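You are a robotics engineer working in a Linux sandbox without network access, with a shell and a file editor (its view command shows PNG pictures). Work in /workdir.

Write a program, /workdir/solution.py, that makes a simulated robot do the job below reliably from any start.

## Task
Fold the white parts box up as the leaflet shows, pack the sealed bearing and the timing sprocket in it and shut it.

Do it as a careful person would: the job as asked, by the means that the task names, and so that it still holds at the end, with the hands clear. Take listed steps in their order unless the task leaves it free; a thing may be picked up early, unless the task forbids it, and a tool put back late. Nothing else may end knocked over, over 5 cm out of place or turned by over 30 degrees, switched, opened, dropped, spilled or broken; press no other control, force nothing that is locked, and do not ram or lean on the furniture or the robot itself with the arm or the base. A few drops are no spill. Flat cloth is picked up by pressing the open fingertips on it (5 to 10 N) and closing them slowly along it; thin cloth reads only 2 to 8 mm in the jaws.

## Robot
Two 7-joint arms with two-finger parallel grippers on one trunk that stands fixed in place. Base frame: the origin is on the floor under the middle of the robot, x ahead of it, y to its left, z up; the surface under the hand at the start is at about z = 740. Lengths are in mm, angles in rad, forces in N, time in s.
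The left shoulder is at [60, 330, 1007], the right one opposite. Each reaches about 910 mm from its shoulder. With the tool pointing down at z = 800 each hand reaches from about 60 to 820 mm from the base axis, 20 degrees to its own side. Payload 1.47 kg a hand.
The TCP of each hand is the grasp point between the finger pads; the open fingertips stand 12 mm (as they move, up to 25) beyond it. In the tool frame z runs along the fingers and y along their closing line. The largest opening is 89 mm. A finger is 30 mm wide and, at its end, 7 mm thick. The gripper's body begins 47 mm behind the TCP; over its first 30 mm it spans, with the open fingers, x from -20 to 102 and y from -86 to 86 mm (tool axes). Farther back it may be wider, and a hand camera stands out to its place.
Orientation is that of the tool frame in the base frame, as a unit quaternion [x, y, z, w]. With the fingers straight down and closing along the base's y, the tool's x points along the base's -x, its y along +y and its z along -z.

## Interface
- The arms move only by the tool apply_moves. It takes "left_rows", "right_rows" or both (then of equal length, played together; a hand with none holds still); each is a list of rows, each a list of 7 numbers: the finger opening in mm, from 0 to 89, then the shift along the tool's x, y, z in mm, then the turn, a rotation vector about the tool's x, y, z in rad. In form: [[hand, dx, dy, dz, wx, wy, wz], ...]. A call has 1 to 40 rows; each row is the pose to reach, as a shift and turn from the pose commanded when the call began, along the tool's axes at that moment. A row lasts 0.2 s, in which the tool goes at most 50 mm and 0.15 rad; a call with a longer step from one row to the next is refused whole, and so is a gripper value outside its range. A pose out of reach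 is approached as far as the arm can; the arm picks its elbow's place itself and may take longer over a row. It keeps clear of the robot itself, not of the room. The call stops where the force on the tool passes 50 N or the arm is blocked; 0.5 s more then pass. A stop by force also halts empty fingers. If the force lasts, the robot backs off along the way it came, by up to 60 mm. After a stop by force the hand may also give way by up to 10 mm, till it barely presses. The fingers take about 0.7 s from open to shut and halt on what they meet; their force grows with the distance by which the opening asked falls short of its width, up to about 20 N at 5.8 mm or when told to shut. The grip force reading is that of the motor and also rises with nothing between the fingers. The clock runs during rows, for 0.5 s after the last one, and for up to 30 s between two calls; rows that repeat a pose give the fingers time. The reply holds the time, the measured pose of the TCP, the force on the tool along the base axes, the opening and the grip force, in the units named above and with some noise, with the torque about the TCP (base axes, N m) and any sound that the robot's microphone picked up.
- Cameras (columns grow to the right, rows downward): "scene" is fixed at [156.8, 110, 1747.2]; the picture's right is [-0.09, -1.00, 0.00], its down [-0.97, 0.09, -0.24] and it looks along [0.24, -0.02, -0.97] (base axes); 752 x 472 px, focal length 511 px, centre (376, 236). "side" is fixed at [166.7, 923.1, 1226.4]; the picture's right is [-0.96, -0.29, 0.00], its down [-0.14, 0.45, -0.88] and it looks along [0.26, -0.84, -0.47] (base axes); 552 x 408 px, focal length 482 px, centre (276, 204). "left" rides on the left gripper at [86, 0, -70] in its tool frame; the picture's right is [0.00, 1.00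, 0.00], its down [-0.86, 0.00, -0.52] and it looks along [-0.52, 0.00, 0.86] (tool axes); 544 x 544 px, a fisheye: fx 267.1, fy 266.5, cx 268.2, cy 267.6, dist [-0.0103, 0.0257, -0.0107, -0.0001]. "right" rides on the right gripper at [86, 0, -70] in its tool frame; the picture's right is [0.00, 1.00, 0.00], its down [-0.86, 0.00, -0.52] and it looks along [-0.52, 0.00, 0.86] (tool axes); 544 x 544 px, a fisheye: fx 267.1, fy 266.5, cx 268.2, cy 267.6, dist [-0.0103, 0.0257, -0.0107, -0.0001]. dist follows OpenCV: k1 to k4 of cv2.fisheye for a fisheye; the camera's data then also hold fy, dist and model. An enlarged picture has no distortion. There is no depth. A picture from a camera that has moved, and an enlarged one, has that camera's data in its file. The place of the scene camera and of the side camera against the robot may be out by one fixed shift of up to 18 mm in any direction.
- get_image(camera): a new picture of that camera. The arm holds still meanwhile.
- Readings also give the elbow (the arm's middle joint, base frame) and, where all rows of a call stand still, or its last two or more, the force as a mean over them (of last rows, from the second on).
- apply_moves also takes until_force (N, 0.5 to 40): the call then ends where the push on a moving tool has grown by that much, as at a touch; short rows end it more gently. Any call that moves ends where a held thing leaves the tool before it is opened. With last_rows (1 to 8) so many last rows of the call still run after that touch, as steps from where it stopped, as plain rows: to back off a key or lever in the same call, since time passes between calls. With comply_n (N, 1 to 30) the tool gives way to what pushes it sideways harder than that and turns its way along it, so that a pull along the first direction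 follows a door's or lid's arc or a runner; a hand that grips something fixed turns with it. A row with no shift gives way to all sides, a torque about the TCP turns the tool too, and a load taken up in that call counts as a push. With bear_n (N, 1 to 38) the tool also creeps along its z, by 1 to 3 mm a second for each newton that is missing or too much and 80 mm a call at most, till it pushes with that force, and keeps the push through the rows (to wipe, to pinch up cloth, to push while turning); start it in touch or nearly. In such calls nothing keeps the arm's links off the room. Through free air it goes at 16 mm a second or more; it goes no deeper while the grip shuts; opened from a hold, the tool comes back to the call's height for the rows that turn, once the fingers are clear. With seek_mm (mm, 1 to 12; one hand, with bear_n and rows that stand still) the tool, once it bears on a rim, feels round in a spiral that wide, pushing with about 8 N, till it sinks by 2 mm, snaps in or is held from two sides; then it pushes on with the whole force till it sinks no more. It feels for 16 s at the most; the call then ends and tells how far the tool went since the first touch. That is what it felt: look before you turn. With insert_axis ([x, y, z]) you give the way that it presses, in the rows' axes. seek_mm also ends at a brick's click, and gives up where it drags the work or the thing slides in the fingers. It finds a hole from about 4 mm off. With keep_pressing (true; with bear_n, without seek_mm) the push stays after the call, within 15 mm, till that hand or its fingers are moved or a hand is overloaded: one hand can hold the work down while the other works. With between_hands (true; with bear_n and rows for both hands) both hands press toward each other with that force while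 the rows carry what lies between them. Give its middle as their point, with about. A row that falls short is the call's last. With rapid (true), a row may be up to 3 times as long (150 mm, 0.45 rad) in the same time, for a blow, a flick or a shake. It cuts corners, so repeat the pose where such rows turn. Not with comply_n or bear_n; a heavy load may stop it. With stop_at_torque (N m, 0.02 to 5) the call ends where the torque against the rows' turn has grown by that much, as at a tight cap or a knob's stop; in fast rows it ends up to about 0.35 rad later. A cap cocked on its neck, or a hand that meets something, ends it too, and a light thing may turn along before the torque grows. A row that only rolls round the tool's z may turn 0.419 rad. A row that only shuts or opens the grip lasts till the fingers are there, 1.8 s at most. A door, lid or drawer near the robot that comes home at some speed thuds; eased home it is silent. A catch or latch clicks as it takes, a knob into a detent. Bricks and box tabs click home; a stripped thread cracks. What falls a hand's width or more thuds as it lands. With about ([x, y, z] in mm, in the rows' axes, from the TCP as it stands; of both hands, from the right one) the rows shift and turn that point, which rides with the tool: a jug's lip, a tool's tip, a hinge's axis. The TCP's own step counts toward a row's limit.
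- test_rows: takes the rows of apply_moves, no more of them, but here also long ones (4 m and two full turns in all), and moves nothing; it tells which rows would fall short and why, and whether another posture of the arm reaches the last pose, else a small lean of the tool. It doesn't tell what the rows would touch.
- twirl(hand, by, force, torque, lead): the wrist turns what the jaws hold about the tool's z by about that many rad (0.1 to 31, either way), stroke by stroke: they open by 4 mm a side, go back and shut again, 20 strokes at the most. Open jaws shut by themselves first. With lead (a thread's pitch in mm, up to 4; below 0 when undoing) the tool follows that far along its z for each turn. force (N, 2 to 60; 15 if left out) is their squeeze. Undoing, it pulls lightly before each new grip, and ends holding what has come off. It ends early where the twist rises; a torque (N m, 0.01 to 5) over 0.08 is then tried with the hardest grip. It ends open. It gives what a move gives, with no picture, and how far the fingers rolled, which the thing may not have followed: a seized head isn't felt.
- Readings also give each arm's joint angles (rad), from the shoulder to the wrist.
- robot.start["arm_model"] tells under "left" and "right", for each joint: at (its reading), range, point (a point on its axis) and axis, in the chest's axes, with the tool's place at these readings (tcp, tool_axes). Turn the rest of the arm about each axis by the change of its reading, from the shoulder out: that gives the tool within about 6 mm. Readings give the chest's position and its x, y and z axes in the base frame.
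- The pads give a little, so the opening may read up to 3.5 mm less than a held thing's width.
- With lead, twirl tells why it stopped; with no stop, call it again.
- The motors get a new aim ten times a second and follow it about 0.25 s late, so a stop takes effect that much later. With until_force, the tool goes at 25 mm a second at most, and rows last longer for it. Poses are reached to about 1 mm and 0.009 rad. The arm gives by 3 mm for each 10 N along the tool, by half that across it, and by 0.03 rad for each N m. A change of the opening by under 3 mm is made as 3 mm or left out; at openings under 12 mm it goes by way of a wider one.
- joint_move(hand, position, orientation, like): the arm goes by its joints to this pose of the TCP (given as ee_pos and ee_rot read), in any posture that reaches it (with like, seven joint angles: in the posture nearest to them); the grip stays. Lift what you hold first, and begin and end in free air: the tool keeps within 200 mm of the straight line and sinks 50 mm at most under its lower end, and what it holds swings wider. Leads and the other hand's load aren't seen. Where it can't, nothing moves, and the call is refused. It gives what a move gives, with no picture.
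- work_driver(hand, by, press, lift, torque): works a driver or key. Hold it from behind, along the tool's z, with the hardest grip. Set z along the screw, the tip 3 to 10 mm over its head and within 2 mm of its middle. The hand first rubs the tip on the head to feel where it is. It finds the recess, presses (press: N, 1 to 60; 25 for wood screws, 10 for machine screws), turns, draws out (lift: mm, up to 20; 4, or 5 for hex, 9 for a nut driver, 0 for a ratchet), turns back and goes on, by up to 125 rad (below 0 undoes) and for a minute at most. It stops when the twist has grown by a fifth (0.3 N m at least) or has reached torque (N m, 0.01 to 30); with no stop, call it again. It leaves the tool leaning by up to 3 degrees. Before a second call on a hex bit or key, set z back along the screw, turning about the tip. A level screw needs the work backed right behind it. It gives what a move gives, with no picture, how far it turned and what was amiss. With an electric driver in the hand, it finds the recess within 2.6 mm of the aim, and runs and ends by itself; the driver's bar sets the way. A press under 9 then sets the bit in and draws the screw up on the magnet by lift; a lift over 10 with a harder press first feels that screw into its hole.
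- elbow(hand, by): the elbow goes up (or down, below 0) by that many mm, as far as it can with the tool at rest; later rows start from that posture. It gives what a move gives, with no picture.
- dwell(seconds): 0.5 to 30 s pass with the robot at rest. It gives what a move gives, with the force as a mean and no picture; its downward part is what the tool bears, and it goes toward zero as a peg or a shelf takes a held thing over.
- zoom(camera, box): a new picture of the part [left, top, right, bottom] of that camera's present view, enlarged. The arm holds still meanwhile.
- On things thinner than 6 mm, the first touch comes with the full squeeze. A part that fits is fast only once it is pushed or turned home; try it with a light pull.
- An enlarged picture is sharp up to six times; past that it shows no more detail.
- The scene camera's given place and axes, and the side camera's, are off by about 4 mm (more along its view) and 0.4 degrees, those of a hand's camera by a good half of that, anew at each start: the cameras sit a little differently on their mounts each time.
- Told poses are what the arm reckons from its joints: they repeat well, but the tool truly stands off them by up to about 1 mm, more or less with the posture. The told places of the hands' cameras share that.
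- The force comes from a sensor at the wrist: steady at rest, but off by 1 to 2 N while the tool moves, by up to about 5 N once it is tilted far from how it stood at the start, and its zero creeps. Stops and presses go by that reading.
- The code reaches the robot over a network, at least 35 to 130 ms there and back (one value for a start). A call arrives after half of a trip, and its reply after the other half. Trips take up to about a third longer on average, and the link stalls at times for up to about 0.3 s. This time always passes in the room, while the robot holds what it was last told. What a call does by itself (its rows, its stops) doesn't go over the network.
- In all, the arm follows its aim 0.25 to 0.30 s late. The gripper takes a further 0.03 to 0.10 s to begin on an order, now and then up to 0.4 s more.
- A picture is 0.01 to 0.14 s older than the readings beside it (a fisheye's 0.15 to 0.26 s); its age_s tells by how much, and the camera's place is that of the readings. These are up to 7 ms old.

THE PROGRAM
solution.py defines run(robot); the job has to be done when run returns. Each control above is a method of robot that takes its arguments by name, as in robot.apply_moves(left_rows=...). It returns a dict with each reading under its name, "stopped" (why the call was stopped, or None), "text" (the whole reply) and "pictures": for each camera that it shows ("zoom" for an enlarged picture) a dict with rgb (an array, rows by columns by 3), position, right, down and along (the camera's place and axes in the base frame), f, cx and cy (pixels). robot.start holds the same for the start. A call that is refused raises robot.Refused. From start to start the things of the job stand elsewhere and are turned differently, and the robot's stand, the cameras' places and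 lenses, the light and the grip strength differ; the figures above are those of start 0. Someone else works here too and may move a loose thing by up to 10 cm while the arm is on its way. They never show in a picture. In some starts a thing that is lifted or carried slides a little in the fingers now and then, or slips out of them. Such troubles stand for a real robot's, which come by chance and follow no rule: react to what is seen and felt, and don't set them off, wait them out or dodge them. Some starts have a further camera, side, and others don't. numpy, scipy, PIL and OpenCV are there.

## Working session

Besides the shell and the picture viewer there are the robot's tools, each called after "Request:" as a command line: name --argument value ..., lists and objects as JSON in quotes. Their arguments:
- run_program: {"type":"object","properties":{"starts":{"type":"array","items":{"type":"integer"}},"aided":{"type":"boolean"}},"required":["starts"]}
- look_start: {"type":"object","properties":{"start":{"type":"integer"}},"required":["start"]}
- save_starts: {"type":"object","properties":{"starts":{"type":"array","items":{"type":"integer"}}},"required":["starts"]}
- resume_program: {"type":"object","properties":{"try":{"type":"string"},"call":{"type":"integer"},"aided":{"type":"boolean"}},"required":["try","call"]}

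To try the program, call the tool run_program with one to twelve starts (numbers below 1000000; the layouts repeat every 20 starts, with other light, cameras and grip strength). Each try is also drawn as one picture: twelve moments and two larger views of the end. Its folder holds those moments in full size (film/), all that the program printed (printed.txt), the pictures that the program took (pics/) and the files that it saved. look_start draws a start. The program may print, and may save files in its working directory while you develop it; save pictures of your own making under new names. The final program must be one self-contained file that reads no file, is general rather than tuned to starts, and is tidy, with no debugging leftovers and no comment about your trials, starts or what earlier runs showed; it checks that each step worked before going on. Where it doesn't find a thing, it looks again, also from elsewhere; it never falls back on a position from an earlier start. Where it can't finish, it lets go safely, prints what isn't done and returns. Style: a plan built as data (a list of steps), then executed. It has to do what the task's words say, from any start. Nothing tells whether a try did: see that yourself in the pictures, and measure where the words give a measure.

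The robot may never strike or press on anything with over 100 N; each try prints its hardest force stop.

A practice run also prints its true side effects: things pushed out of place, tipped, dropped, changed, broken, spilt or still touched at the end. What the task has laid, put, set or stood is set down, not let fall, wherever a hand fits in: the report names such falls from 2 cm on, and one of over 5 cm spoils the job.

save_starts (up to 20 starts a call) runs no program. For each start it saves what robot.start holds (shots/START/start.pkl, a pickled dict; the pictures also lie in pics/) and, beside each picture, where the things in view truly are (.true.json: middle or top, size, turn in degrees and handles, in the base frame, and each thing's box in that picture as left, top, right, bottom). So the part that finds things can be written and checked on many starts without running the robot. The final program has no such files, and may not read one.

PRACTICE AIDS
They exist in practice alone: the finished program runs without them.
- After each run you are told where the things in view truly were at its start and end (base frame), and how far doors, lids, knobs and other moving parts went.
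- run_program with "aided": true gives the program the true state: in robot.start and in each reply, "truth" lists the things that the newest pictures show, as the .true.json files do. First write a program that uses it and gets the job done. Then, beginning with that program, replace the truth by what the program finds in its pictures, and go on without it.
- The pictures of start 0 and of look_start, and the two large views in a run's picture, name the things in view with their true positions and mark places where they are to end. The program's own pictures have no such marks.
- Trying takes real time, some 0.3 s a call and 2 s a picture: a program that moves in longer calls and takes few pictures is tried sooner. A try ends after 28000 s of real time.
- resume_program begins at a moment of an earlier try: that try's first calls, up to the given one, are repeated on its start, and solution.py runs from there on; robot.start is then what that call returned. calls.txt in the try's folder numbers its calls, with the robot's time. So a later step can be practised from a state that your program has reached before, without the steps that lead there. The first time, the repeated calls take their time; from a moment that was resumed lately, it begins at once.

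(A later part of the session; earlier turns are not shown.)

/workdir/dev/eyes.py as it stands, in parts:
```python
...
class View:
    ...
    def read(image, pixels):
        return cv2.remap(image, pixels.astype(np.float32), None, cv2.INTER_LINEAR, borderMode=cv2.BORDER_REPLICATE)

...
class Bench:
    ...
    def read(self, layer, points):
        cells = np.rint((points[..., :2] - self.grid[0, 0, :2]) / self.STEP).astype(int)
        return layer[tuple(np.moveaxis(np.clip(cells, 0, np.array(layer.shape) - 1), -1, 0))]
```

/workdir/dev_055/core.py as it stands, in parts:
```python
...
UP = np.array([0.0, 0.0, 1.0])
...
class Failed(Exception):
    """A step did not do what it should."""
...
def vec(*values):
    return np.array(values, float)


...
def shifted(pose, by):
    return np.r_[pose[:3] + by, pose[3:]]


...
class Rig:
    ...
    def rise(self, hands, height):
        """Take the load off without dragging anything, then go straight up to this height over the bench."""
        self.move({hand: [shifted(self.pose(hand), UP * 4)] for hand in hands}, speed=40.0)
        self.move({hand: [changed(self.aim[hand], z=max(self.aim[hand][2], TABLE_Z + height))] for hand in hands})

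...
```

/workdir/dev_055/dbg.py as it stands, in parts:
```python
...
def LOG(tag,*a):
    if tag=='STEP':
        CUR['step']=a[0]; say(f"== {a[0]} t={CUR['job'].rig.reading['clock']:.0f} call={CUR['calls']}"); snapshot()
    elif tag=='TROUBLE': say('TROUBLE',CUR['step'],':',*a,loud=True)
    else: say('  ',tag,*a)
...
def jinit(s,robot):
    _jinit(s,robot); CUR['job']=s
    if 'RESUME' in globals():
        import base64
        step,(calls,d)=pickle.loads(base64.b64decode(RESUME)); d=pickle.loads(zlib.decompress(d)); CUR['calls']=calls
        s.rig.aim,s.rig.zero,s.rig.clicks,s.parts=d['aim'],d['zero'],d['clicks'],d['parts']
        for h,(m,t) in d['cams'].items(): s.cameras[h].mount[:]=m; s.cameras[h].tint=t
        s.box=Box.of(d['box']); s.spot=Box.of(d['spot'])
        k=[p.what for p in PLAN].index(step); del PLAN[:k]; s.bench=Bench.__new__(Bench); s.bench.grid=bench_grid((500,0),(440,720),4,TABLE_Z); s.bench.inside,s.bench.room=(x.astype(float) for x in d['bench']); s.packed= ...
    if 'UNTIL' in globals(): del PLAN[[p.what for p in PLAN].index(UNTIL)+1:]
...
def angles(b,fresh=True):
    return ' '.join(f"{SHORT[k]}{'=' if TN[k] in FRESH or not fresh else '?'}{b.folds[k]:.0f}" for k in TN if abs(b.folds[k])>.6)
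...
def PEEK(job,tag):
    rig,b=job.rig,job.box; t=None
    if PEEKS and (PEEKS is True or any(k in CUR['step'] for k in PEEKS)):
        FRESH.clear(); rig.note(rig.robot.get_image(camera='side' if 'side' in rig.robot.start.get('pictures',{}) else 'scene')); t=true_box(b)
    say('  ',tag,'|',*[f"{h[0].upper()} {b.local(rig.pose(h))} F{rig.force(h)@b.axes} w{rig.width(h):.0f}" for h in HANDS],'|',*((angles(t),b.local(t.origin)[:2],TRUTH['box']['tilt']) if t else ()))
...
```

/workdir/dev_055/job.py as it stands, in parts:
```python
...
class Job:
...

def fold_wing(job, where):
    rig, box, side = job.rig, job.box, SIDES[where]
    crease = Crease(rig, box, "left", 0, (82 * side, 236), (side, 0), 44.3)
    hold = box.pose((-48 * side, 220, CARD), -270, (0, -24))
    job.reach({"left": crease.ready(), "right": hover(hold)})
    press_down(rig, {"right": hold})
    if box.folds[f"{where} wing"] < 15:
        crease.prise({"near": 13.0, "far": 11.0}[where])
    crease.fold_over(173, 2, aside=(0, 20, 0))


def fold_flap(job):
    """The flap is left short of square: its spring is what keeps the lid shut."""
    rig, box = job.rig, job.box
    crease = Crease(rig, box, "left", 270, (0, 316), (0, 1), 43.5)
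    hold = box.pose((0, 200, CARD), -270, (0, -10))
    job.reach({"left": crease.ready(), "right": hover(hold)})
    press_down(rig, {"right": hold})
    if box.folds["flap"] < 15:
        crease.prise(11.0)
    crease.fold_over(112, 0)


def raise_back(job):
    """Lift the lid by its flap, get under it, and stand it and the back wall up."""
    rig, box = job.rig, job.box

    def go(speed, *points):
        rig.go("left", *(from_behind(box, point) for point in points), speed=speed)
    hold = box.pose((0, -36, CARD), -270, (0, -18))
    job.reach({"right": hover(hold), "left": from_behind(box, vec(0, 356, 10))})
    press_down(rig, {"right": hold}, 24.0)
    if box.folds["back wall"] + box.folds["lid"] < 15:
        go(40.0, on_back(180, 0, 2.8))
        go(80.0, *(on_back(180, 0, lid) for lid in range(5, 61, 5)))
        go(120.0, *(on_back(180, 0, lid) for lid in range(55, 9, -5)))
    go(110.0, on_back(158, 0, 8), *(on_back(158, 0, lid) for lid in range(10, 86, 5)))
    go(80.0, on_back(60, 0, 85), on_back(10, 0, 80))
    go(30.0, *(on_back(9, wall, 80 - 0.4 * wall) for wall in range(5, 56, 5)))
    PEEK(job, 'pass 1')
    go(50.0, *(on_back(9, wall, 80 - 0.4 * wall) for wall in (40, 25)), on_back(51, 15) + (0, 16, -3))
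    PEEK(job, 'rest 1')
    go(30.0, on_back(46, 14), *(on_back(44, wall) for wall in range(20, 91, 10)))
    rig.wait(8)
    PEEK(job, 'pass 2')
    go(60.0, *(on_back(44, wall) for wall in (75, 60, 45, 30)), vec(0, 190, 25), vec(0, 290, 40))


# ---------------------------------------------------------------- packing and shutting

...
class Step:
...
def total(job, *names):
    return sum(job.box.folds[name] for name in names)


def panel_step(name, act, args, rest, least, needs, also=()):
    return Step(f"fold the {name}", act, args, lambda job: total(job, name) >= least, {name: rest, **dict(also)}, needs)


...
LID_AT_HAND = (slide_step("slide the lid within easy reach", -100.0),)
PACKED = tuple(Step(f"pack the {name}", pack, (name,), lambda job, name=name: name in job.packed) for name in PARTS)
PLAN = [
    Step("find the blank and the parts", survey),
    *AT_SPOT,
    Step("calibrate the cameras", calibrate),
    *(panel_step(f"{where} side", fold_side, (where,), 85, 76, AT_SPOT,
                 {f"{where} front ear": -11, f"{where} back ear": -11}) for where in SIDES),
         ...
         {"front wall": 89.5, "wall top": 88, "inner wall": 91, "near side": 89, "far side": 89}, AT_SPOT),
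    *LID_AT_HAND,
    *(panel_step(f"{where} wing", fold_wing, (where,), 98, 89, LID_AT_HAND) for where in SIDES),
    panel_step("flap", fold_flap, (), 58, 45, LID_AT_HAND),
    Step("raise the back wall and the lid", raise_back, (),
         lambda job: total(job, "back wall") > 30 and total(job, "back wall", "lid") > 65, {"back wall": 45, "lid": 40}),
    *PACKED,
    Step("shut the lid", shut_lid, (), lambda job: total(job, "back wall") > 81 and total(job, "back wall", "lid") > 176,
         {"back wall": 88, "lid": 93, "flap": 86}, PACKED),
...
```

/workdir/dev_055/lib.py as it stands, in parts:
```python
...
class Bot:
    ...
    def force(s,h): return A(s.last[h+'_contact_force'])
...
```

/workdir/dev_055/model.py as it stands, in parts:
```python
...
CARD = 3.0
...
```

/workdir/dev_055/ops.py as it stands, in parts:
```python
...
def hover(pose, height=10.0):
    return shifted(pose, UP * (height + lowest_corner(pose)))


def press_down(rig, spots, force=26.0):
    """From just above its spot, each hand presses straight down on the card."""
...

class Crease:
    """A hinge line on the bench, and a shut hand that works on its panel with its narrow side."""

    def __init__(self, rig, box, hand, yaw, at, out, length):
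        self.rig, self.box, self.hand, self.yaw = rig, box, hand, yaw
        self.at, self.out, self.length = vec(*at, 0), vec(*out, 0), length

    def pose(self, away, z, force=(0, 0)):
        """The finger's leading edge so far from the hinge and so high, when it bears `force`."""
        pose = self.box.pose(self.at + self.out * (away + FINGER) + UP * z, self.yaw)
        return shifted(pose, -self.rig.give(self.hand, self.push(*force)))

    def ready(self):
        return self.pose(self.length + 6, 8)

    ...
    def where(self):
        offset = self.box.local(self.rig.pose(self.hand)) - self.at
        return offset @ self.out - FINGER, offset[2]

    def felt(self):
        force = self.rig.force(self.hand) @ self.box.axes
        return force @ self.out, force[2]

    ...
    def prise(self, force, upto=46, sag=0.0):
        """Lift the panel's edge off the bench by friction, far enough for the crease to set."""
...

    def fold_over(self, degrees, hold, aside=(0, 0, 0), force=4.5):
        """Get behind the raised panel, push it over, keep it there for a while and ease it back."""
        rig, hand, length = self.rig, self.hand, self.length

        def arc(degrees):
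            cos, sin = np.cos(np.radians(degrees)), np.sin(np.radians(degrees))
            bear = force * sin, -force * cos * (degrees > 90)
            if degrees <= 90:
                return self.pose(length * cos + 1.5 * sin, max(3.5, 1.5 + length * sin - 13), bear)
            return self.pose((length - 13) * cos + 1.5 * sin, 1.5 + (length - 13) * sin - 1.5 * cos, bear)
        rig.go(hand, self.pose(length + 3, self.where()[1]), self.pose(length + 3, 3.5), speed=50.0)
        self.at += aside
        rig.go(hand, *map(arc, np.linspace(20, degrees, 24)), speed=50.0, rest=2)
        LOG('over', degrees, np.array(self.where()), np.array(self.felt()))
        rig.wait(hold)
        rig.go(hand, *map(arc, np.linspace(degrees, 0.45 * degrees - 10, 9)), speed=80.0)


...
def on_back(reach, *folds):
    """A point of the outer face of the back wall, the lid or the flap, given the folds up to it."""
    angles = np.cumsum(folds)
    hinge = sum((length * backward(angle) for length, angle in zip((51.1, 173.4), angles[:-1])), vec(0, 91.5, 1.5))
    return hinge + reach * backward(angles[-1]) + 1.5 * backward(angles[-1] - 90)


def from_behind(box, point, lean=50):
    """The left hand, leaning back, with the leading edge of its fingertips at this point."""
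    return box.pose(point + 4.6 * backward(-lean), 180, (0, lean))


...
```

```bash
cd /workdir; cat runs/058*/log.txt | cut -c1-260
```

```text
== exp t=528 call=298
   confirm 0.98 moved 0.8
   bear [-5.5  4.2  4.7]
   bear [-4.   4.2  4. ]
   bear [-3.1  2.7  3.1]
   touch [184.8   1.4] [2.4 0.2]
   seat [184.6   0.8] [4.8 4.2]
   bear [-1.2  0.   1. ]
   bite [184.3   0.9] [4.5 1. ]
   seat [184.9   0.7] [3.8 3.4]
   bear [-0.4  0.3 -0.8]
   bite [184.3   0.7] [6.3 2.8]
   prise -0.2 [134.1 124.9] [6.8 4.7]
   prised | L [  0.8 122.9   9.8] F[ 2.6 -1.5 23.2] w0 R [ -0.9 -57.6 124.9] F[-1.7 -6.8  4.7] w0 | S-=89 S+=89 Ef-=90 Ef+=90 Eb-=88 Eb+=89 F=89 T=90 I=90 B=42 W-?1 [-1.  25.1] 43
   at (46, 50) | L [  0.8 122.9   9.8] F[ 2.5 -1.6 23.3] w0 R [ -1.6 -41.6 140.8] F[ 0.7 -3.1  1.9] w0 | S-=89 S+=89 Ef-=90 Ef+=90 Eb-=88 Eb+=89 F=89 T=90 I=90 B=49 W-?1 [-0.9 33.1] 49
   at (55, 60) | L [  0.8 122.9   9.8] F[ 2.5 -1.5 23.3] w0 R [ -1.7 -15.7 159.2] F[ 0.2 -2.8  3.5] w0 | S-=89 S+=89 Ef-=90 Ef+=90 Eb-=88 Eb+=89 F=89 T=90 I=90 B=59 W-?1 [-0.8 46.1] 59
   at (65, 70) | L [  0.8 122.9   9.8] F[ 2.6 -1.5 23.2] w0 R [ -1.3  12.7 172.9] F[-0.1 -2.5  4. ] w0 | S-=89 S+=89 Ef-=90 Ef+=90 Eb-=88 Eb+=89 F=89 T=90 I=90 B=69 W-?1 [-0.8 60.3] 69
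   at (75, 80) | L [  0.8 122.9   9.8] F[ 2.5 -1.4 23.4] w0 R [ -1.1  43.5 181.6] F[ 1.6 -0.8  3.7] w0 | S-=89 S+=89 Ef-=90 Ef+=90 Eb-=89 Eb+=89 F=89 T=90 I=90 B=79 W-?1 [-0.7 75.9] 79
   at (85, 89) | L [  0.7 122.8   9.9] F[ 2.5 -1.5 23.4] w0 R [ -1.2  72.5 184.7] F[ 0.9 -0.3  5.1] w0 | S-=89 S+=89 Ef-=90 Ef+=90 Eb-=90 Eb+=90 F=89 T=90 I=90 B=88 W-?1 [-0.2 90.1] 88
   at (85, 80, 75, 70) | L [  0.7 122.9   9.8] F[ 2.5 -1.4 23.3] w0 R [ -1.5  13.4 173.2] F[ 0.1 -2.   5.2] w0 | S-=89 S+=89 Ef-=90 Ef+=90 Eb-=88 Eb+=89 F=89 T=90 I=90 B=70 W-?1 [-0.8 60.9] 70
   at (65, 60, 55, 50) | L [  0.7 122.9   9.8] F[ 2.5 -1.4 23.3] w0 R [ -1.9 -41.5 140.6] F[ 0.5 -2.5  3.3] w0 | S-=89 S+=89 Ef-=90 Ef+=90 Eb-=88 Eb+=89 F=89 T=90 I=90 B=49 W-?1 [-0.9 33.1] 49
   at (45, 40, 35) | L [  0.7 122.8   9.9] F[ 2.3 -1.4 23.3] w0 R [ -2.  -73.1 105.6] F[ 0.8 -2.6  2.3] w0 | S-=89 S+=89 Ef-=90 Ef+=90 Eb-=88 Eb+=89 F=89 T=90 I=90 B=35 W-?1 [-1.  17.7] 35
   at (30, 25, 20) | L [  0.7 123.    9.8] F[ 2.4 -1.3 23.3] w0 R [ -1.9 -95.2  62.7] F[-0.6 -4.8  2.1] w0 | S-=89 S+=89 Ef-=90 Ef+=90 Eb-=88 Eb+=89 F=89 T=90 I=90 B=20 W-?1 [-1.   6.9] 20
   at (15, 10) | L [  0.7 122.9   9.9] F[ 2.4 -1.3 23.3] w0 R [  -1.8 -103.5   32.3] F[-0.2 -5.   1.2] w0 | S-=89 S+=89 Ef-=90 Ef+=90 Eb-=88 Eb+=89 F=89 T=90 I=90 B=10 W-?1 [-1.1  2.7] 10
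   clear | L [  0.7 122.9   9.9] F[ 2.4 -1.4 23.4] w0 R [  -0.3 -116.1   30.2] F[-0.2  0.3  0.1] w0 | S-?90 S+=89 Ef-=90 Ef+=90 Eb-=88 Eb+=89 F=89 T=90 I=90 B=10 [-1.   2.4] 10
   let go | L [  1.9 122.7  39.7] F[ 0.2  0.2 -0.3] w0 R [  -0.1 -116.    30. ] F[-0.2  0.4 -0.2] w0 | S-?90 S+=89 Ef-=90 Ef+=90 Eb-=88 Eb+=89 F=89 T=90 I=90 B=10 L=-1 [-1.7  1.2] 0
   true [453.2 -88.9   0. ] S-=89 S+=89 Ef-=90 Ef+=90 Eb-=88 Eb+?89 F=89 T=90 I=90 B?12 L=-1 b[-130.2 -164.1    9. ] s[ -30.2 -193.1   10. ] tilt 0
   seen [454.  -89.4   0. ] S-=90 S+=89 Ef-=91 Ef+=91 Eb-=86 Eb+=88 F=91 T=87 I=91 B=13 L=-4 W-=1 agree 1.00
   parts b[-129.2 -162.3] s[ -30.9 -192.7] []
== exp2 t=600 call=350
   confirm 0.89 moved 0.9
   bear [-3.5 -6.6  0.3]
   bear [-3.5 -3.4  2.7]
   touch [43.5  1.1] [2.3 0.4]
   seat [43.4  0.7] [4.8 4.9]
   bear [-3.4  2.4  2.7]
   bear [-1.6 -0.4  1.6]
   bear [-0.2  2.6  2.7]
   bite [43.4  1.9] [ 9.5 -0.7]
   seat [43.1  0.7] [5.2 4.8]
   bear [-3.1  2.6  2.6]
   bear [-1.   1.6  1.8]
   bear [-1.6 -0.3  2.7]
   bite [43.2  1.5] [11.4 -0.7]
   prise -1.1 [23.6 35.3] [8.2 4.5]
   over 173 [-31.3   8.3] [0.9 4.1]
   wing | L [-112.5  256.3   31. ] F[-0.  -0.2  0.3] w0 R [ 48.2 220.1   9.3] F[ 3.5  3.  23.1] w0 | S-=89 S+=89 Ef-?91 Ef+?91 Eb-=88 Eb+=89 F?91 T=90 I=90 B=10 W-=98 [-0.8  2. ] 10
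   true [452.8 -88.9   0. ] S-=89 S+=89 Ef-=90 Ef+=90 Eb-=88 Eb+?88 F=89 T=90 I=90 B?10 L=-1 W-=97 b[-129.8 -164.1    9. ] s[ -29.8 -193.1   10. ] tilt 0
   seen [453.3 -89.6  -0.2] S-=90 S+=89 Ef-=91 Ef+=91 Eb-=86 Eb+=88 F=91 T=87 I=91 B=13 L=-1 W-=98 W+=1 agree 0.99
   parts b[-128.  -162.5] s[ -29.4 -192.9] []
```

View /workdir/runs/058_start27/film.png

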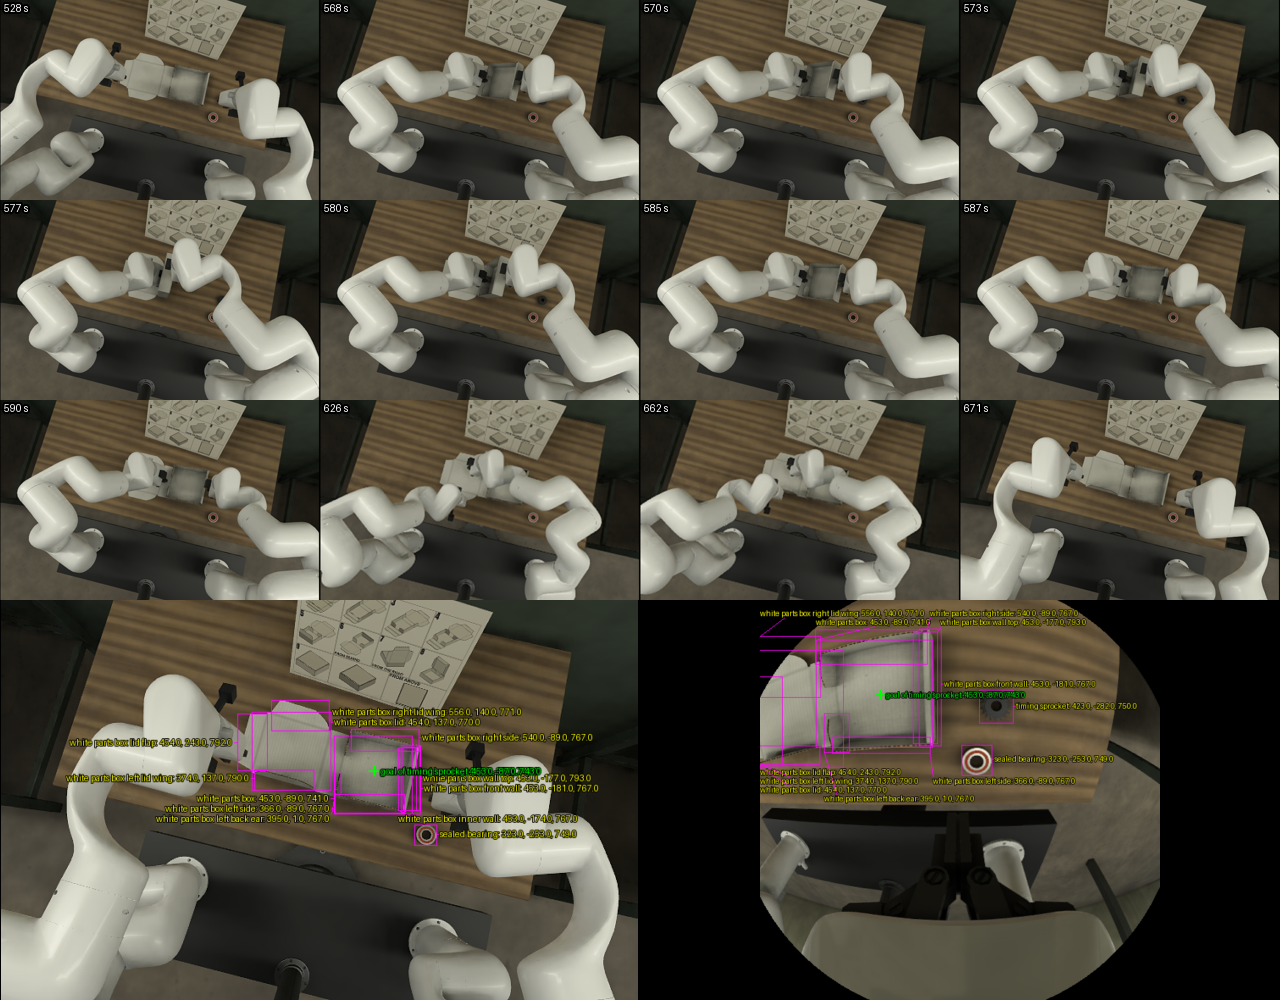

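```bash
cd /workdir/dev; python3 - <<'E'
import re
s=open('ops.py').read()
s=s.replace('''    def fold_over(self, degrees,''','''    def swing(self, angles, force):
        """Carry a prised edge through these angles by friction, bearing on it with an even force."""
        def arc(degrees):
            cos, sin = np.cos(np.radians(degrees)), np.sin(np.radians(degrees))
            return self.pose(reach * cos + sin, 1.5 + reach * sin - cos, (force * cos, force * sin))
        reach = self.length - 1.5
        for last, angle in zip(angles, angles[1:]):
            self.rig.go(self.hand, *map(arc, np.linspace(last, angle, 4)[1:]), speed=50.0, rest=2)
            borne = np.dot(self.felt(), (np.cos(np.radians(angle)), np.sin(np.radians(angle))))
            LOG('swing', angle, reach, borne, np.array(self.where()), np.array(self.felt()))
            if borne < 1.0:
                raise Failed("the card's edge slid off the finger")
            reach += 0.2 * (borne - force)

    def fold_over(self, degrees,''')
open('ops.py','w').write(s)
s=open('job.py').read()
s=s.replace('''def fold_wing(job, where):''','''def fold_back(job):
    """Hold the back wall down, swing the tray up square to it, and ease it back so that the lid stays low."""
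    rig, box = job.rig, job.box
    crease = Crease(rig, box, "right", -270, (0, 91.5), (0, -1), 184.5)
    hold = box.pose((0, 122, CARD), 270, (0, 25))
    job.reach({"right": crease.ready(), "left": hover(hold)})
    press_down(rig, {"left": hold})
    crease.prise(6.0, upto=42)
    crease.swing((42, 50, 62, 76, 90, 76, 62, 48, 35, 22, 10), 6.0)
    rig.go("right", crease.pose(192, crease.where()[1]), speed=20.0)
    rig.go("left", shifted(rig.pose("left"), UP * 12), speed=20.0)


def fold_wing(job, where):''')
s=s.replace('''    if box.folds["back wall"] + box.folds["lid"] < 15:
        go(40.0''','''    if on_back(173, box.folds["back wall"], box.folds["lid"])[2] < 30:
        go(40.0''')
s=s.replace('''    *LID_AT_HAND,
''','''    *LID_AT_HAND,
    panel_step("back wall", fold_back, (), 12, 6, LID_AT_HAND, {"lid": -1}),
''')
open('job.py','w').write(s)
E
python3 - <<'E'
import re
s=open('/workdir/dev/dbg.py').read()
s=s.replace("k=[p.what for p in PLAN].index(step);","k=[p.what for p in PLAN].index(globals().get('FROM',step));")
open('/workdir/dev/dbg.py','w').write(s)
E
./mk -r 055_start27 'fold the near wing' "FROM='fold the back wall'" PEEKS=True
```

```text
055_start27 fold the near wing call 298
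```

Request:
resume_program --try "055_start27" --call 298 --aided true

```text
start 27: the program ran to its end; ended at 1013 s after 256 calls; force stops 0; side effects: none; picture: runs/059_start27/film.png
truly, at the start (base frame, mm): white parts box middle [490.0, 57.0, 741.0], turned 2.0 degrees; sealed bearing middle [323.0, -253.0, 749.0], turned -153.0 degrees; white parts box inside top [489.0, 59.0, 743.0], turned 2.0 degrees; timing sprocket middle [423.0, -282.0, 750.0], turned 103.0 degrees; white parts box back wall middle [486.0, 174.0, 741.0], turned to -0.0 degrees (shut 90.0, open 0.0); white parts box left back ear middle [375.0, 171.0, 741.0], turned to 0.0 degrees (shut 90.0, open 0.0); white parts box left side middle [377.0, 54.0, 741.0], turned to 0.0 degrees (shut 90.0, open 0.0); white parts box inner wall middle [494.0, -118.0, 741.0], turned to 0.0 degrees (shut 90.0, open 0.0); white parts box right back ear middle [598.0, 177.0, 741.0], turned to 0.0 degrees (shut 90.0, open 0.0); white parts box wall top middle [493.0, -89.0, 741.0], turned to -0.0 degrees (shut 90.0, open 0.0); white parts box right side middle [602.0, 60.0, 741.0], turned to 0.0 degrees (shut 90.0, open 0.0); white parts box left front ear middle [381.0, -63.0, 741.0], turned to -0.0 degrees (shut 90.0, open 0.0); white parts box lid middle [484.0, 286.0, 741.0], turned to 0.0 degrees (shut 90.0, open 0.0); white parts box left lid wing middle [381.0, 287.0, 741.0], turned to 0.0 degrees (shut 90.0, open 0.0); white parts box front wall middle [493.0, -60.0, 741.0], turned to -0.0 degrees (shut 90.0, open 0.0); white parts box right lid wing middle [585.0, 292.0, 741.0], turned to 0.0 degrees (shut 90.0, open 0.0)
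truly, at the end (base frame, mm): white parts box middle [446.0, -94.0, 741.0], turned 0.0 degrees; sealed bearing middle [323.0, -253.0, 749.0], turned -153.0 degrees; white parts box inside top [446.0, -93.0, 743.0], turned 0.0 degrees; timing sprocket middle [423.0, -282.0, 750.0], turned 103.0 degrees; white parts box lid flap middle [444.0, 175.0, 897.0], turned to 57.6 degrees (shut 90.0, open 0.0); white parts box left lid wing middle [365.0, 98.0, 842.0], turned to 97.3 degrees (shut 90.0, open 0.0); white parts box lid middle [444.0, 107.0, 824.0], turned to -0.4 degrees (shut 90.0, open 0.0); white parts box wall top middle [446.0, -183.0, 793.0], turned to 89.5 degrees (shut 90.0, open 0.0); white parts box left front ear middle [389.0, -183.0, 767.0], turned to 89.6 degrees (shut 90.0, open 0.0); white parts box front wall middle [446.0, -186.0, 767.0], turned to 89.4 degrees (shut 90.0, open 0.0); white parts box inner wall middle [446.0, -179.0, 767.0], turned to 89.7 degrees (shut 90.0, open 0.0); white parts box right lid wing middle [524.0, 99.0, 842.0], turned to 98.1 degrees (shut 90.0, open 0.0); white parts box left side middle [359.0, -95.0, 767.0], turned to 89.2 degrees (shut 90.0, open 0.0); white parts box right front ear middle [504.0, -182.0, 767.0], turned to 89.6 degrees (shut 90.0, open 0.0); white parts box right side middle [532.0, -94.0, 767.0], turned to 89.2 degrees (shut 90.0, open 0.0); white parts box left back ear middle [387.0, -6.0, 767.0], turned to 88.8 degrees (shut 90.0, open 0.0)
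truly, parts that move: white parts box back wall turns from 90 (shut) to 0 (open) degrees: -0 at the start, -0 to 89.1 on the way, 37.1 at the end; white parts box left back ear turns from 90 (shut) to 0 (open) degrees: 0 at the start, 0 to 89.5 on the way, 88.8 at the end; white parts box left side turns from 90 (shut) to 0 (open) degrees: 0 at the start, 0 to 89.3 on the way, 89.2 at the end; white parts box inner wall turns from 90 (shut) to 0 (open) degrees: 0 at the start, 0 to 89.7 on the way, 89.7 at the end; white parts box right back ear turns from 90 (shut) to 0 (open) degrees: 0 at the start, 0 to 90 on the way, 89.4 at the end; white parts box wall top turns from 90 (shut) to 0 (open) degrees: -0 at the start, -0 to 89.6 on the way, 89.5 at the end; white parts box right side turns from 90 (shut) to 0 (open) degrees: 0 at the start, 0 to 89.2 on the way, 89.2 at the end; white parts box left front ear turns from 90 (shut) to 0 (open) degrees: -0 at the start, -0 to 90 on the way, 89.6 at the end
TROUBLE fold the back wall : the card's edge slid off the finger
Could not raise the back wall and the lid: its check does not hold.
Not done: raise the back wall and the lid; pack the bearing; pack the sprocket; shut the lid
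```

```bash
cd /workdir; cat runs/059*/log.txt | grep -v 'bear\|seat' | cut -c1-240
```

```text
== fold the back wall t=528 call=298
   confirm 0.99 moved 0.8
   touch [184.4   1.9] [2.7 0.6]
   bite [184.2   0.6] [4.1 2.7]
   bite [184.    0.7] [6.3 2.8]
   prise -0.5 [134.  124.6] [7.1 4.4]
   swing 50 183.0 4.0 [117.7 140. ] [3.4 2.4]
   swing 62 182.6 4.8 [ 86.4 161.9] [2.8 3.9]
   swing 76 182.4 5.9 [ 45.2 178.3] [2.1 5.6]
   swing 90 182.3 6.5 [  1.4 184.8] [0.9 6.5]
   swing 76 182.4 6.5 [ 44.8 178.6] [1.6 6.3]
   swing 62 182.5 6.4 [ 86.  162.1] [3.2 5.6]
   swing 48 182.6 5.3 [122.1 136.3] [3.3 4.1]
   swing 35 182.5 4.6 [148.9 104.8] [3.7 2.8]
   swing 22 182.2 -0.1 [166.1  67.9] [-0.2  0.2]
TROUBLE fold the back wall : the card's edge slid off the finger
   true [453.2 -89.1   0. ] S-=89 S+=89 Ef-=90 Ef+=90 Eb-=88 Eb+?89 F=89 T=90 I=90 B?12 L=-1 b[-130.2 -163.9    9. ] s[ -30.2 -192.9   10. ] tilt 0
   seen [453.6 -88.9  -0.2] S-=90 S+=89 Ef-=91 Ef+=91 Eb-=87 Eb+=88 F=90 T=87 I=91 B=28 W-=1 W+=1 P=1 agree 0.99
   parts b[-128.8 -163.3] s[ -30.1 -193.7] []
== fold the near wing t=598 call=338
   confirm 0.74 moved 0.1
   touch [43.6  2. ] [2.6 0.1]
   bite [43.6  1.4] [9.7 0.1]
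   bite [43.5  1.6] [11.2 -0.8]
   prise -0.8 [24.6 35.6] [9.4 6.3]
   over 173 [-31.4   8.4] [0.1 3.9]
   true [452.5 -89.4   0. ] S-=89 S+=89 Ef-=90 Ef+=90 Eb-=88 Eb+?88 F=89 T=90 I=90 B?28 L=-1 W-=97 b[-129.5 -163.6    9. ] s[ -29.5 -192.6   10. ] tilt 0
   seen [453.2 -88.8  -0.2] S-=90 S+=89 Ef-=91 Ef+=91 Eb-=87 Eb+=89 F=90 T=87 I=91 B=27 L=-1 W-=99 P=1 agree 1.00
   parts b[-128.1 -163. ] s[ -29.6 -194.1] []
== fold the far wing t=669 call=375
   confirm 0.74 moved 0.7
   touch [42.6  2.9] [4.6 0.1]
   bite [42.4  1.4] [6.7 2.9]
   bite [42.3  1.3] [9.2 4.2]
   prise -2.0 [26.3 32.2] [10.5  3.9]
   over 173 [-31.7   7.9] [1.  6.1]
   true [452.8 -89.4   0.4] S-=89 S+=89 Ef-=90 Ef+=90 Eb-=88 Eb+?89 F=89 T=90 I=90 B?27 L=-1 W-=97 W+=98 b[-131.1 -162.6    9. ] s[ -31.3 -192.4   10. ] tilt 0
   seen [453.1 -88.9   0.5] S-=90 S+=89 Ef-=91 Ef+=91 Eb-=87 Eb+=89 F=89 T=87 I=91 B=27 L=-1 W-=98 W+=99 P=1 agree 1.00
   parts b[-130.2 -161.3] s[ -32.4 -194. ] []
== fold the flap t=740 call=413
   confirm 0.93 moved 0.6
   touch [41.9  1.7] [ 1.8 -0.1]
   bite [41.7  0.8] [9.1 1.8]
   bite [41.   0.9] [10.9 -0.3]
   prise -2.5 [22.  32.6] [5.6 2.5]
   over 112 [-11.3  30.7] [3.1 1.3]
   true [453.2 -91.1   0.7] S-=89 S+=89 Ef-=90 Ef+=90 Eb-=88 Eb+?89 F=89 T=90 I=90 B?27 L=-1 W-=97 W+=98 P=58 b[-132.1 -160.3    9. ] s[ -32.5 -190.5   10. ] tilt 0
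   seen [453.7 -90.4   0.8] S-=90 S+=89 Ef-=91 Ef+=91 Eb-=87 Eb+=89 F=89 T=87 I=91 B=27 L=-1 W-=98 W+=99 P=57 agree 1.00
   parts b[-131.3 -159.4] s[ -32.9 -191.9] []
== raise the back wall and the lid t=802 call=446
   confirm 0.89 moved 0.9
   pass 1 | L [ -0.3 121.9  48.9] F[ 0.4  0.7 -0.1] w0 R [ -0.3 -36.7   7.6] F[ 3.7  1.7 19.5] w0 | S-=89 S+=89 Ef-?91 Ef+=90 Eb-=88 Eb+=89 F=89 T=90 I=90 B=68 L=3 W-=97 W+=98 P?57 [-0.9 -0.8] 0
   rest 1 | L [ -0.2 159.9   6.7] F[-0.2  0.1 -0.1] w0 R [ -0.3 -36.8   7.6] F[ 3.7  1.6 19.7] w0 | S-=89 S+=89 Ef-?91 Ef+=90 Eb-=88 Eb+=89 F=89 T=90 I=90 B=45 L=1 W-=97 W+=98 P?57 [-0.9 -0.8] 0
   pass 2 | L [-0.3 96.7 41.6] F[ 0.3  1.8 -0.6] w0 R [ -0.4 -36.9   7.6] F[ 3.7  1.6 20.1] w0 | S-=89 S+=89 Ef-?91 Ef+=90 Eb-=89 Eb+=90 F=89 T=90 I=90 B=87 L=1 W-=97 W+=98 P?57 [-1.1 -1. ] 0
   true [451.2 -91.9   0.7] S-=89 S+=89 Ef-=90 Ef+=90 Eb-=89 Eb+?89 F=89 T=90 I=90 B?45 W-=97 W+=98 P=58 b[-130.1 -159.6    9. ] s[ -30.5 -189.8   10. ] tilt 0
   seen [451.8 -91.2   0.6] S-=90 S+=89 Ef-=91 Ef+=91 Eb-=88 Eb+=90 F=89 T=87 I=91 B=37 L=-1 W-=98 W+=99 P=57 agree 0.99
   parts b[-128.9 -159. ] s[ -31.4 -190.9] []
   confirm 0.75 moved 0.9
   pass 1 | L [ -0.7 121.6  48.6] F[-0.3  0.4 -0.4] w0 R [ -0.7 -36.8   7.7] F[ 3.5  2.9 18.5] w0 | S-=89 S+=89 Ef-?91 Ef+=90 Eb-=89 Eb+=90 F=89 T=90 I=90 B=69 L=2 W-=97 W+=98 P?57 [-0.6 -0.5] 0
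   rest 1 | L [ -0.1 160.1   6.5] F[ 0.1  0.2 -0.3] w0 R [ -0.7 -36.8   7.7] F[ 3.3  2.8 18.7] w0 | S-=89 S+=89 Ef-?91 Ef+=90 Eb-=89 Eb+=90 F=89 T=90 I=90 B=45 L=1 W-=97 W+=98 P?57 [-0.6 -0.5] 0
   pass 2 | L [-0.2 96.4 41.8] F[0.4 1.8 0. ] w0 R [ -0.9 -37.    7.7] F[ 3.3  2.5 18.8] w0 | S-=89 S+=89 Ef-?91 Ef+=90 Eb-=89 Eb+=89 F=89 T=90 I=90 B=88 L=1 W-=97 W+=98 P?57 [-0.7 -0.7] 0
   true [450.2 -92.4   0.7] S-=89 S+=89 Ef-=90 Ef+=90 Eb-=89 Eb+?90 F=89 T=90 I=90 B?45 W-=97 W+=98 P=58 b[-129.1 -159.1    9. ] s[ -29.5 -189.3   10. ] tilt 0
   seen [450.4 -91.9   0.5] S-=90 S+=89 Ef-=91 Ef+=91 Eb-=88 Eb+=90 F=89 T=87 I=91 B=39 L=-2 W-=98 W+=100 P=57 agree 1.00
   parts b[-127.1 -158.7] s[ -28.7 -191.1] []
   confirm 0.73 moved 0.6
   pass 1 | L [ -0.6 121.9  48.8] F[ 0.1  0.3 -0.4] w0 R [ -1.5 -36.6   7.7] F[ 2.8  0.5 19.3] w0 | S-=89 S+=89 Ef-?91 Ef+=90 Eb-=89 Eb+=89 F=89 T=90 I=90 B=69 L=2 W-=97 W+=98 P?57 [-1.2 -0.9] 0
   rest 1 | L [ -0.1 159.6   6.9] F[-0.4  0.   0. ] w0 R [ -1.5 -36.6   7.7] F[ 3.6  0.9 19.1] w0 | S-=89 S+=89 Ef-?91 Ef+=90 Eb-=89 Eb+=89 F=89 T=90 I=90 B=45 L=1 W-=97 W+=98 P?57 [-1.2 -0.9] 0
   pass 2 | L [-0.2 96.6 41.8] F[ 0.2  1.9 -0.1] w0 R [ -1.6 -36.7   7.7] F[ 2.9  0.2 19.8] w0 | S-=89 S+=89 Ef-?91 Ef+=90 Eb-=89 Eb+=89 F=89 T=90 I=90 B=87 L=1 W-=97 W+=98 P?57 [-1.2 -0.9] 0
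   true [447.8 -93.4   0.4] S-=89 S+=89 Ef-=90 Ef+=90 Eb-=89 Eb+?90 F=89 T=90 I=90 B?45 W-=97 W+=98 P=58 b[-126.  -158.7    9. ] s[ -26.2 -188.4   10. ] tilt 0
   seen [448.4 -92.8   0.4] S-=90 S+=89 Ef-=91 Ef+=91 Eb-=89 Eb+=90 F=89 T=87 I=91 B=38 L=-1 W-=98 W+=100 P=57 agree 0.99
   parts b[-124.9 -157.9] s[ -26.4 -189.2] []
   confirm 0.72 moved 0.9
   pass 1 | L [ -0.7 121.4  48.7] F[-0.1  0.3 -0.6] w0 R [ -0.8 -36.5   7.8] F[ 3.7  2.6 20.3] w0 | S-=89 S+=89 Ef-?91 Ef+=90 Eb-=89 Eb+=89 F=89 T=90 I=90 B=69 L=2 W-=97 W+=98 P?57 [-1.  -0.8] 0
   rest 1 | L [  0.  160.2   6.4] F[ 0.1 -0.   0.2] w0 R [ -0.9 -36.5   7.8] F[ 3.7  2.1 20.7] w0 | S-=89 S+=89 Ef-?91 Ef+=90 Eb-=89 Eb+=89 F=89 T=90 I=90 B=45 L=1 W-=97 W+=98 P?57 [-1.  -0.8] 0
   pass 2 | L [-0.2 96.4 41.9] F[-0.5  2.1 -0.6] w0 R [ -1.1 -36.6   7.8] F[ 3.5  2.2 20.2] w0 | S-=89 S+=89 Ef-?91 Ef+=90 Eb-=89 Eb+=89 F=89 T=90 I=90 B=87 L=1 W-=97 W+=98 P?57 [-1.2 -1. ] 0
   true [445.6 -94.4   0.4] S-=89 S+=89 Ef-=90 Ef+=90 Eb-=89 Eb+?90 F=89 T=90 I=90 B?45 W-=97 W+=98 P=58 b[-123.8 -157.7    9. ] s[ -24.  -187.4   10. ] tilt 0
   seen [445.9 -93.6   0.3] S-=90 S+=89 Ef-=91 Ef+=91 Eb-=89 Eb+=90 F=89 T=87 I=91 B=39 L=-2 W-=98 W+=100 P=57 agree 1.00
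   parts b[-122.2 -157.4] s[ -23.5 -188.4] []
END t= 1012.7
```

View /workdir/runs/059_start27/film.png

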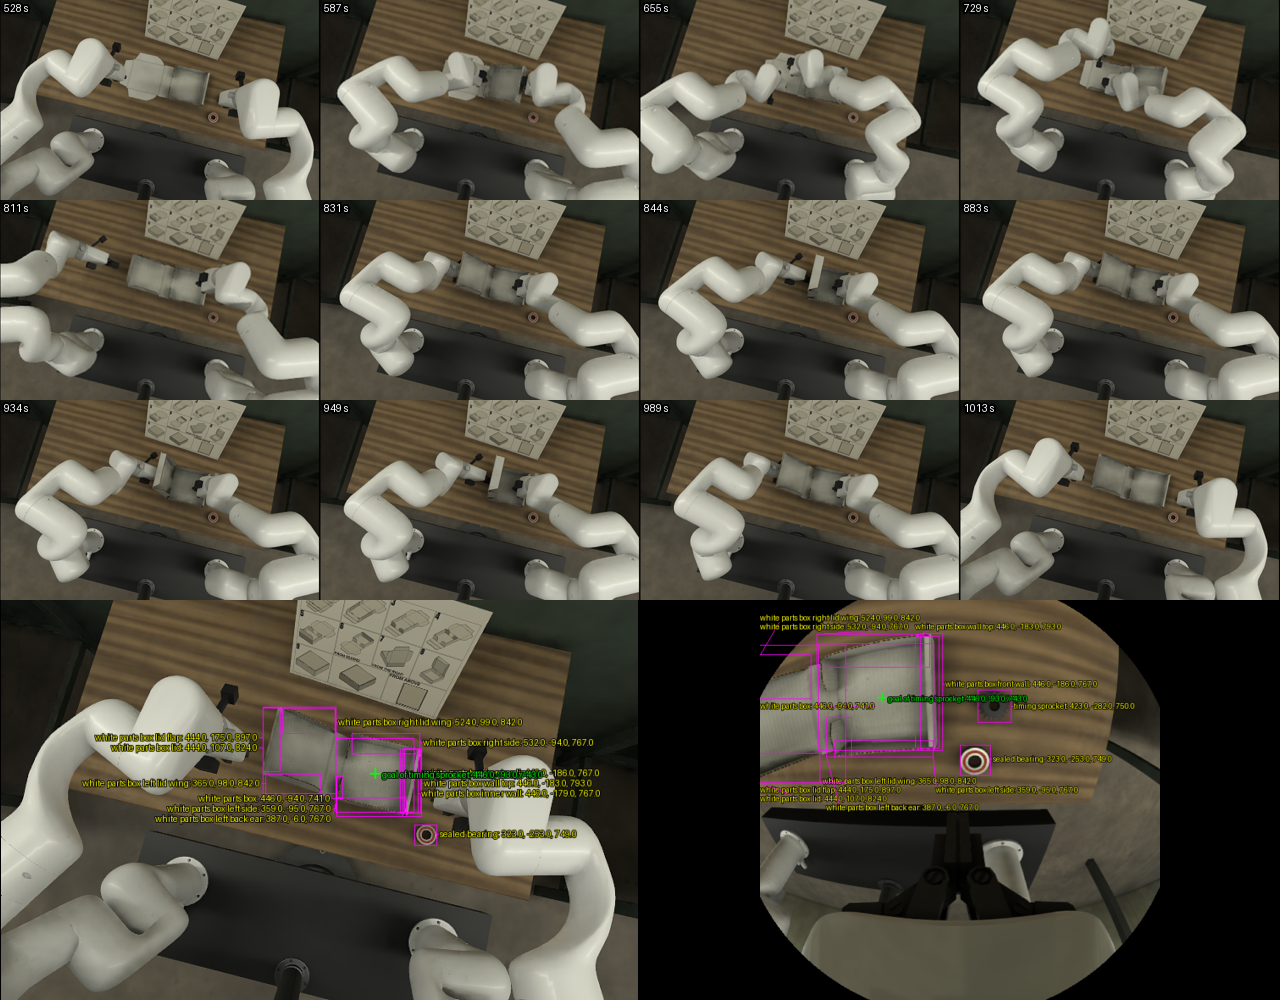

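```bash
cd /workdir/dev; python3 - <<'E'
s=open('job.py').read()
a=s.index('def raise_back(job):'); b=s.index('# ---------------------------------------------------------------- packing and shutting')
s=s[:a]+'''def crease_lid(job):
    """Get under the lid's end, hold the back wall down, and stand the lid up."""
    rig, box = job.rig, job.box

    def lift(speed, *angles):
        rig.go("left", *(from_behind(box, on_back(158, 0, angle)) for angle in angles), speed=speed)
    hold, outside = box.pose((0, 116, CARD), -270, (0, -14)), from_behind(box, vec(0, 356, 25))
    job.reach({"right": hover(hold, 25), "left": outside})
    lift(80.0, 8)
    PEEK(job, 'under')
    press_down(rig, {"right": hold})
    PEEK(job, 'held')
    lift(110.0, *range(10, 86, 5))
    PEEK(job, 'up')
    lift(120.0, *range(80, 19, -5))
    PEEK(job, 'down')
    ease_off(rig, "right", 25)
    PEEK(job, 'eased')
    rig.go("left", outside)


'''+s[b:]
s=s.replace('''    crease.swing((42, 50, 62, 76, 90, 76, 62, 48, 35, 22, 10), 6.0)
    rig.go("right", crease.pose(192, crease.where()[1]), speed=20.0)
    rig.go("left", shifted(rig.pose("left"), UP * 12), speed=20.0)
''','''    crease.swing((42, 50, 62, 76, 90, 76, 62, 48, 36), 6.0)
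    rig.go("right", crease.pose(168, 80), crease.pose(192, 70), speed=40.0)
    PEEK(job, 'clear')
    ease_off(rig, "left", 25)
''')
s=s.replace('''swing the tray up square to it, and ease it back so that the lid stays low."""''','''swing the tray up square to it, and let it back."""''')
s=s.replace('''    crease.fold_over(173, 2, aside=(0, 20, 0))
''','''    crease.fold_over(173, 2, aside=(0, 20, 0))
    rig.rise(["left"], 150)
    ease_off(rig, "right", 70)
''')
s=s.replace('''    crease.fold_over(112, 0)
''','''    crease.fold_over(112, 0)
    rig.rise(["left"], 190)
    ease_off(rig, "right", 60)
''')
s=s.replace('''panel_step("back wall", fold_back, (), 12, 6, LID_AT_HAND, {"lid": -1}),''','''panel_step("back wall", fold_back, (), 27, 14, LID_AT_HAND),''')
a=s.index('    Step("raise the back wall and the lid"'); b=s.index('    *PACKED,\n')
s=s[:a]+'''    Step("crease the lid", crease_lid, (), lambda job: total(job, "lid") > 25, {"back wall": 35, "lid": 40}, LID_AT_HAND),
'''+s[b:]
open('job.py','w').write(s)
s=open('ops.py').read()
s=s.replace('''class Crease:''','''def ease_off(rig, hand, height):
    """Rise slowly from the card, so that what the hand has tipped up settles gently."""
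    rig.go(hand, rig.pose(hand), shifted(rig.pose(hand), UP * height), speed=40.0)


class Crease:''')
open('ops.py','w').write(s)
E
grep -n 'bear' ../runs/059*/log.txt | head -20; grep -A1 '== fold the .* wing\|== fold the flap' ../runs/055_start2[017]/log.txt | grep confirm
./mk -r 059_start27 'raise the back' "FROM='crease the lid'" PEEKS=True
```

```text
3:   bear [-5.6  5.7  5.1]
4:   bear [-5.3  4.2  4.4]
5:   bear [-2.8  2.6  2.8]
8:   bear [-0.8 -0.4 -0.7]
11:   bear [-1.   0.3 -0.8]
29:   bear [-4.4 -6.1  0.4]
30:   bear [-3.  -2.9  3.3]
33:   bear [-3.9  0.6  2.7]
34:   bear [-1.9  1.9  3. ]
35:   bear [-0.   0.9  1.9]
38:   bear [-3.4  0.9  2.6]
39:   bear [-1.5  1.6  2.1]
40:   bear [-1.8  0.1  2.8]
49:   bear [-2.7 -5.8  2.5]
50:   bear [-3.6 -3.   3.2]
53:   bear [ 0.9 -1.4 -1.9]
54:   bear [ 1.7 -0.1 -2. ]
55:   bear [ 1.5 -0.9 -0.9]
58:   bear [ 2.6 -3.2 -4.5]
59:   bear [ 2.7 -0.1 -1.2]
../runs/055_start20/log.txt-   confirm 0.91 moved 0.6
../runs/055_start20/log.txt-   confirm 0.97 moved 0.7
../runs/055_start20/log.txt-   confirm 0.94 moved 0.7
../runs/055_start21/log.txt-   confirm 0.93 moved 1.3
../runs/055_start21/log.txt-   confirm 0.96 moved 1.3
../runs/055_start21/log.txt-   confirm 0.97 moved 0.9
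../runs/055_start27/log.txt-   confirm 0.91 moved 1.0
../runs/055_start27/log.txt-   confirm 0.97 moved 0.6
../runs/055_start27/log.txt-   confirm 0.98 moved 0.5
059_start27 raise the back wall and the lid call 446
```

Request:
resume_program --try "059_start27" --call 446 --aided true

```text
start 27: the program ran to its end; ended at 962 s after 109 calls; force stops 0; side effects: none; picture: runs/060_start27/film.png
truly, at the start (base frame, mm): white parts box middle [490.0, 57.0, 741.0], turned 2.0 degrees; sealed bearing middle [323.0, -253.0, 749.0], turned -153.0 degrees; white parts box inside top [489.0, 59.0, 743.0], turned 2.0 degrees; timing sprocket middle [423.0, -282.0, 750.0], turned 103.0 degrees; white parts box back wall middle [486.0, 174.0, 741.0], turned to -0.0 degrees (shut 90.0, open 0.0); white parts box left back ear middle [375.0, 171.0, 741.0], turned to 0.0 degrees (shut 90.0, open 0.0); white parts box left side middle [377.0, 54.0, 741.0], turned to 0.0 degrees (shut 90.0, open 0.0); white parts box inner wall middle [494.0, -118.0, 741.0], turned to 0.0 degrees (shut 90.0, open 0.0); white parts box right back ear middle [598.0, 177.0, 741.0], turned to 0.0 degrees (shut 90.0, open 0.0); white parts box wall top middle [493.0, -89.0, 741.0], turned to -0.0 degrees (shut 90.0, open 0.0); white parts box right side middle [602.0, 60.0, 741.0], turned to 0.0 degrees (shut 90.0, open 0.0); white parts box left front ear middle [381.0, -63.0, 741.0], turned to -0.0 degrees (shut 90.0, open 0.0); white parts box lid middle [484.0, 286.0, 741.0], turned to 0.0 degrees (shut 90.0, open 0.0); white parts box left lid wing middle [381.0, 287.0, 741.0], turned to 0.0 degrees (shut 90.0, open 0.0); white parts box front wall middle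 [493.0, -60.0, 741.0], turned to -0.0 degrees (shut 90.0, open 0.0); white parts box right lid wing middle [585.0, 292.0, 741.0], turned to 0.0 degrees (shut 90.0, open 0.0)
truly, at the end (base frame, mm): white parts box middle [452.0, -92.0, 741.0], turned 1.0 degrees; sealed bearing middle [421.0, -93.0, 752.0], turned -74.0 degrees; white parts box inside top [452.0, -91.0, 743.0], turned 1.0 degrees; timing sprocket middle [488.0, -92.0, 753.0], turned 117.0 degrees; white parts box wall top middle [454.0, -181.0, 793.0], turned to 89.5 degrees (shut 90.0, open 0.0); white parts box front wall middle [454.0, -184.0, 767.0], turned to 89.4 degrees (shut 90.0, open 0.0); white parts box lid flap middle [453.0, -173.0, 769.0], turned to 86.5 degrees (shut 90.0, open 0.0); white parts box inner wall middle [454.0, -177.0, 767.0], turned to 89.7 degrees (shut 90.0, open 0.0); white parts box lid middle [452.0, -85.0, 791.0], turned to 93.3 degrees (shut 90.0, open 0.0); white parts box left lid wing middle [373.0, -90.0, 771.0], turned to 96.8 degrees (shut 90.0, open 0.0); white parts box left side middle [366.0, -94.0, 767.0], turned to 89.4 degrees (shut 90.0, open 0.0); white parts box right lid wing middle [532.0, -87.0, 771.0], turned to 97.6 degrees (shut 90.0, open 0.0); white parts box right side middle [539.0, -91.0, 767.0], turned to 89.4 degrees (shut 90.0, open 0.0); white parts box left back ear middle [393.0, -5.0, 767.0], turned to 89.5 degrees (shut 90.0, open 0.0); white parts box back wall middle [451.0, 0.0, 767.0], turned to 87.6 degrees (shut 90.0, open 0.0); white parts box right back ear middle [509.0, -3.0, 767.0], turned to 89.5 degrees (shut 90.0, open 0.0)
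truly, parts that move: white parts box back wall turns from 90 (shut) to 0 (open) degrees: -0 at the start, -0 to 90.1 on the way, 87.6 at the end; white parts box left back ear turns from 90 (shut) to 0 (open) degrees: 0 at the start, 0 to 89.8 on the way, 89.5 at the end; white parts box left side turns from 90 (shut) to 0 (open) degrees: 0 at the start, 0 to 89.4 on the way, 89.4 at the end; white parts box inner wall turns from 90 (shut) to 0 (open) degrees: 0 at the start, 0 to 89.7 on the way, 89.7 at the end; white parts box right back ear turns from 90 (shut) to 0 (open) degrees: 0 at the start, 0 to 90 on the way, 89.5 at the end; white parts box wall top turns from 90 (shut) to 0 (open) degrees: -0 at the start, -0 to 89.6 on the way, 89.5 at the end; white parts box right side turns from 90 (shut) to 0 (open) degrees: 0 at the start, 0 to 89.4 on the way, 89.4 at the end; white parts box left front ear turns from 90 (shut) to 0 (open) degrees: -0 at the start, -0 to 90 on the way, 89.6 at the end
The box is folded, packed and shut.
```

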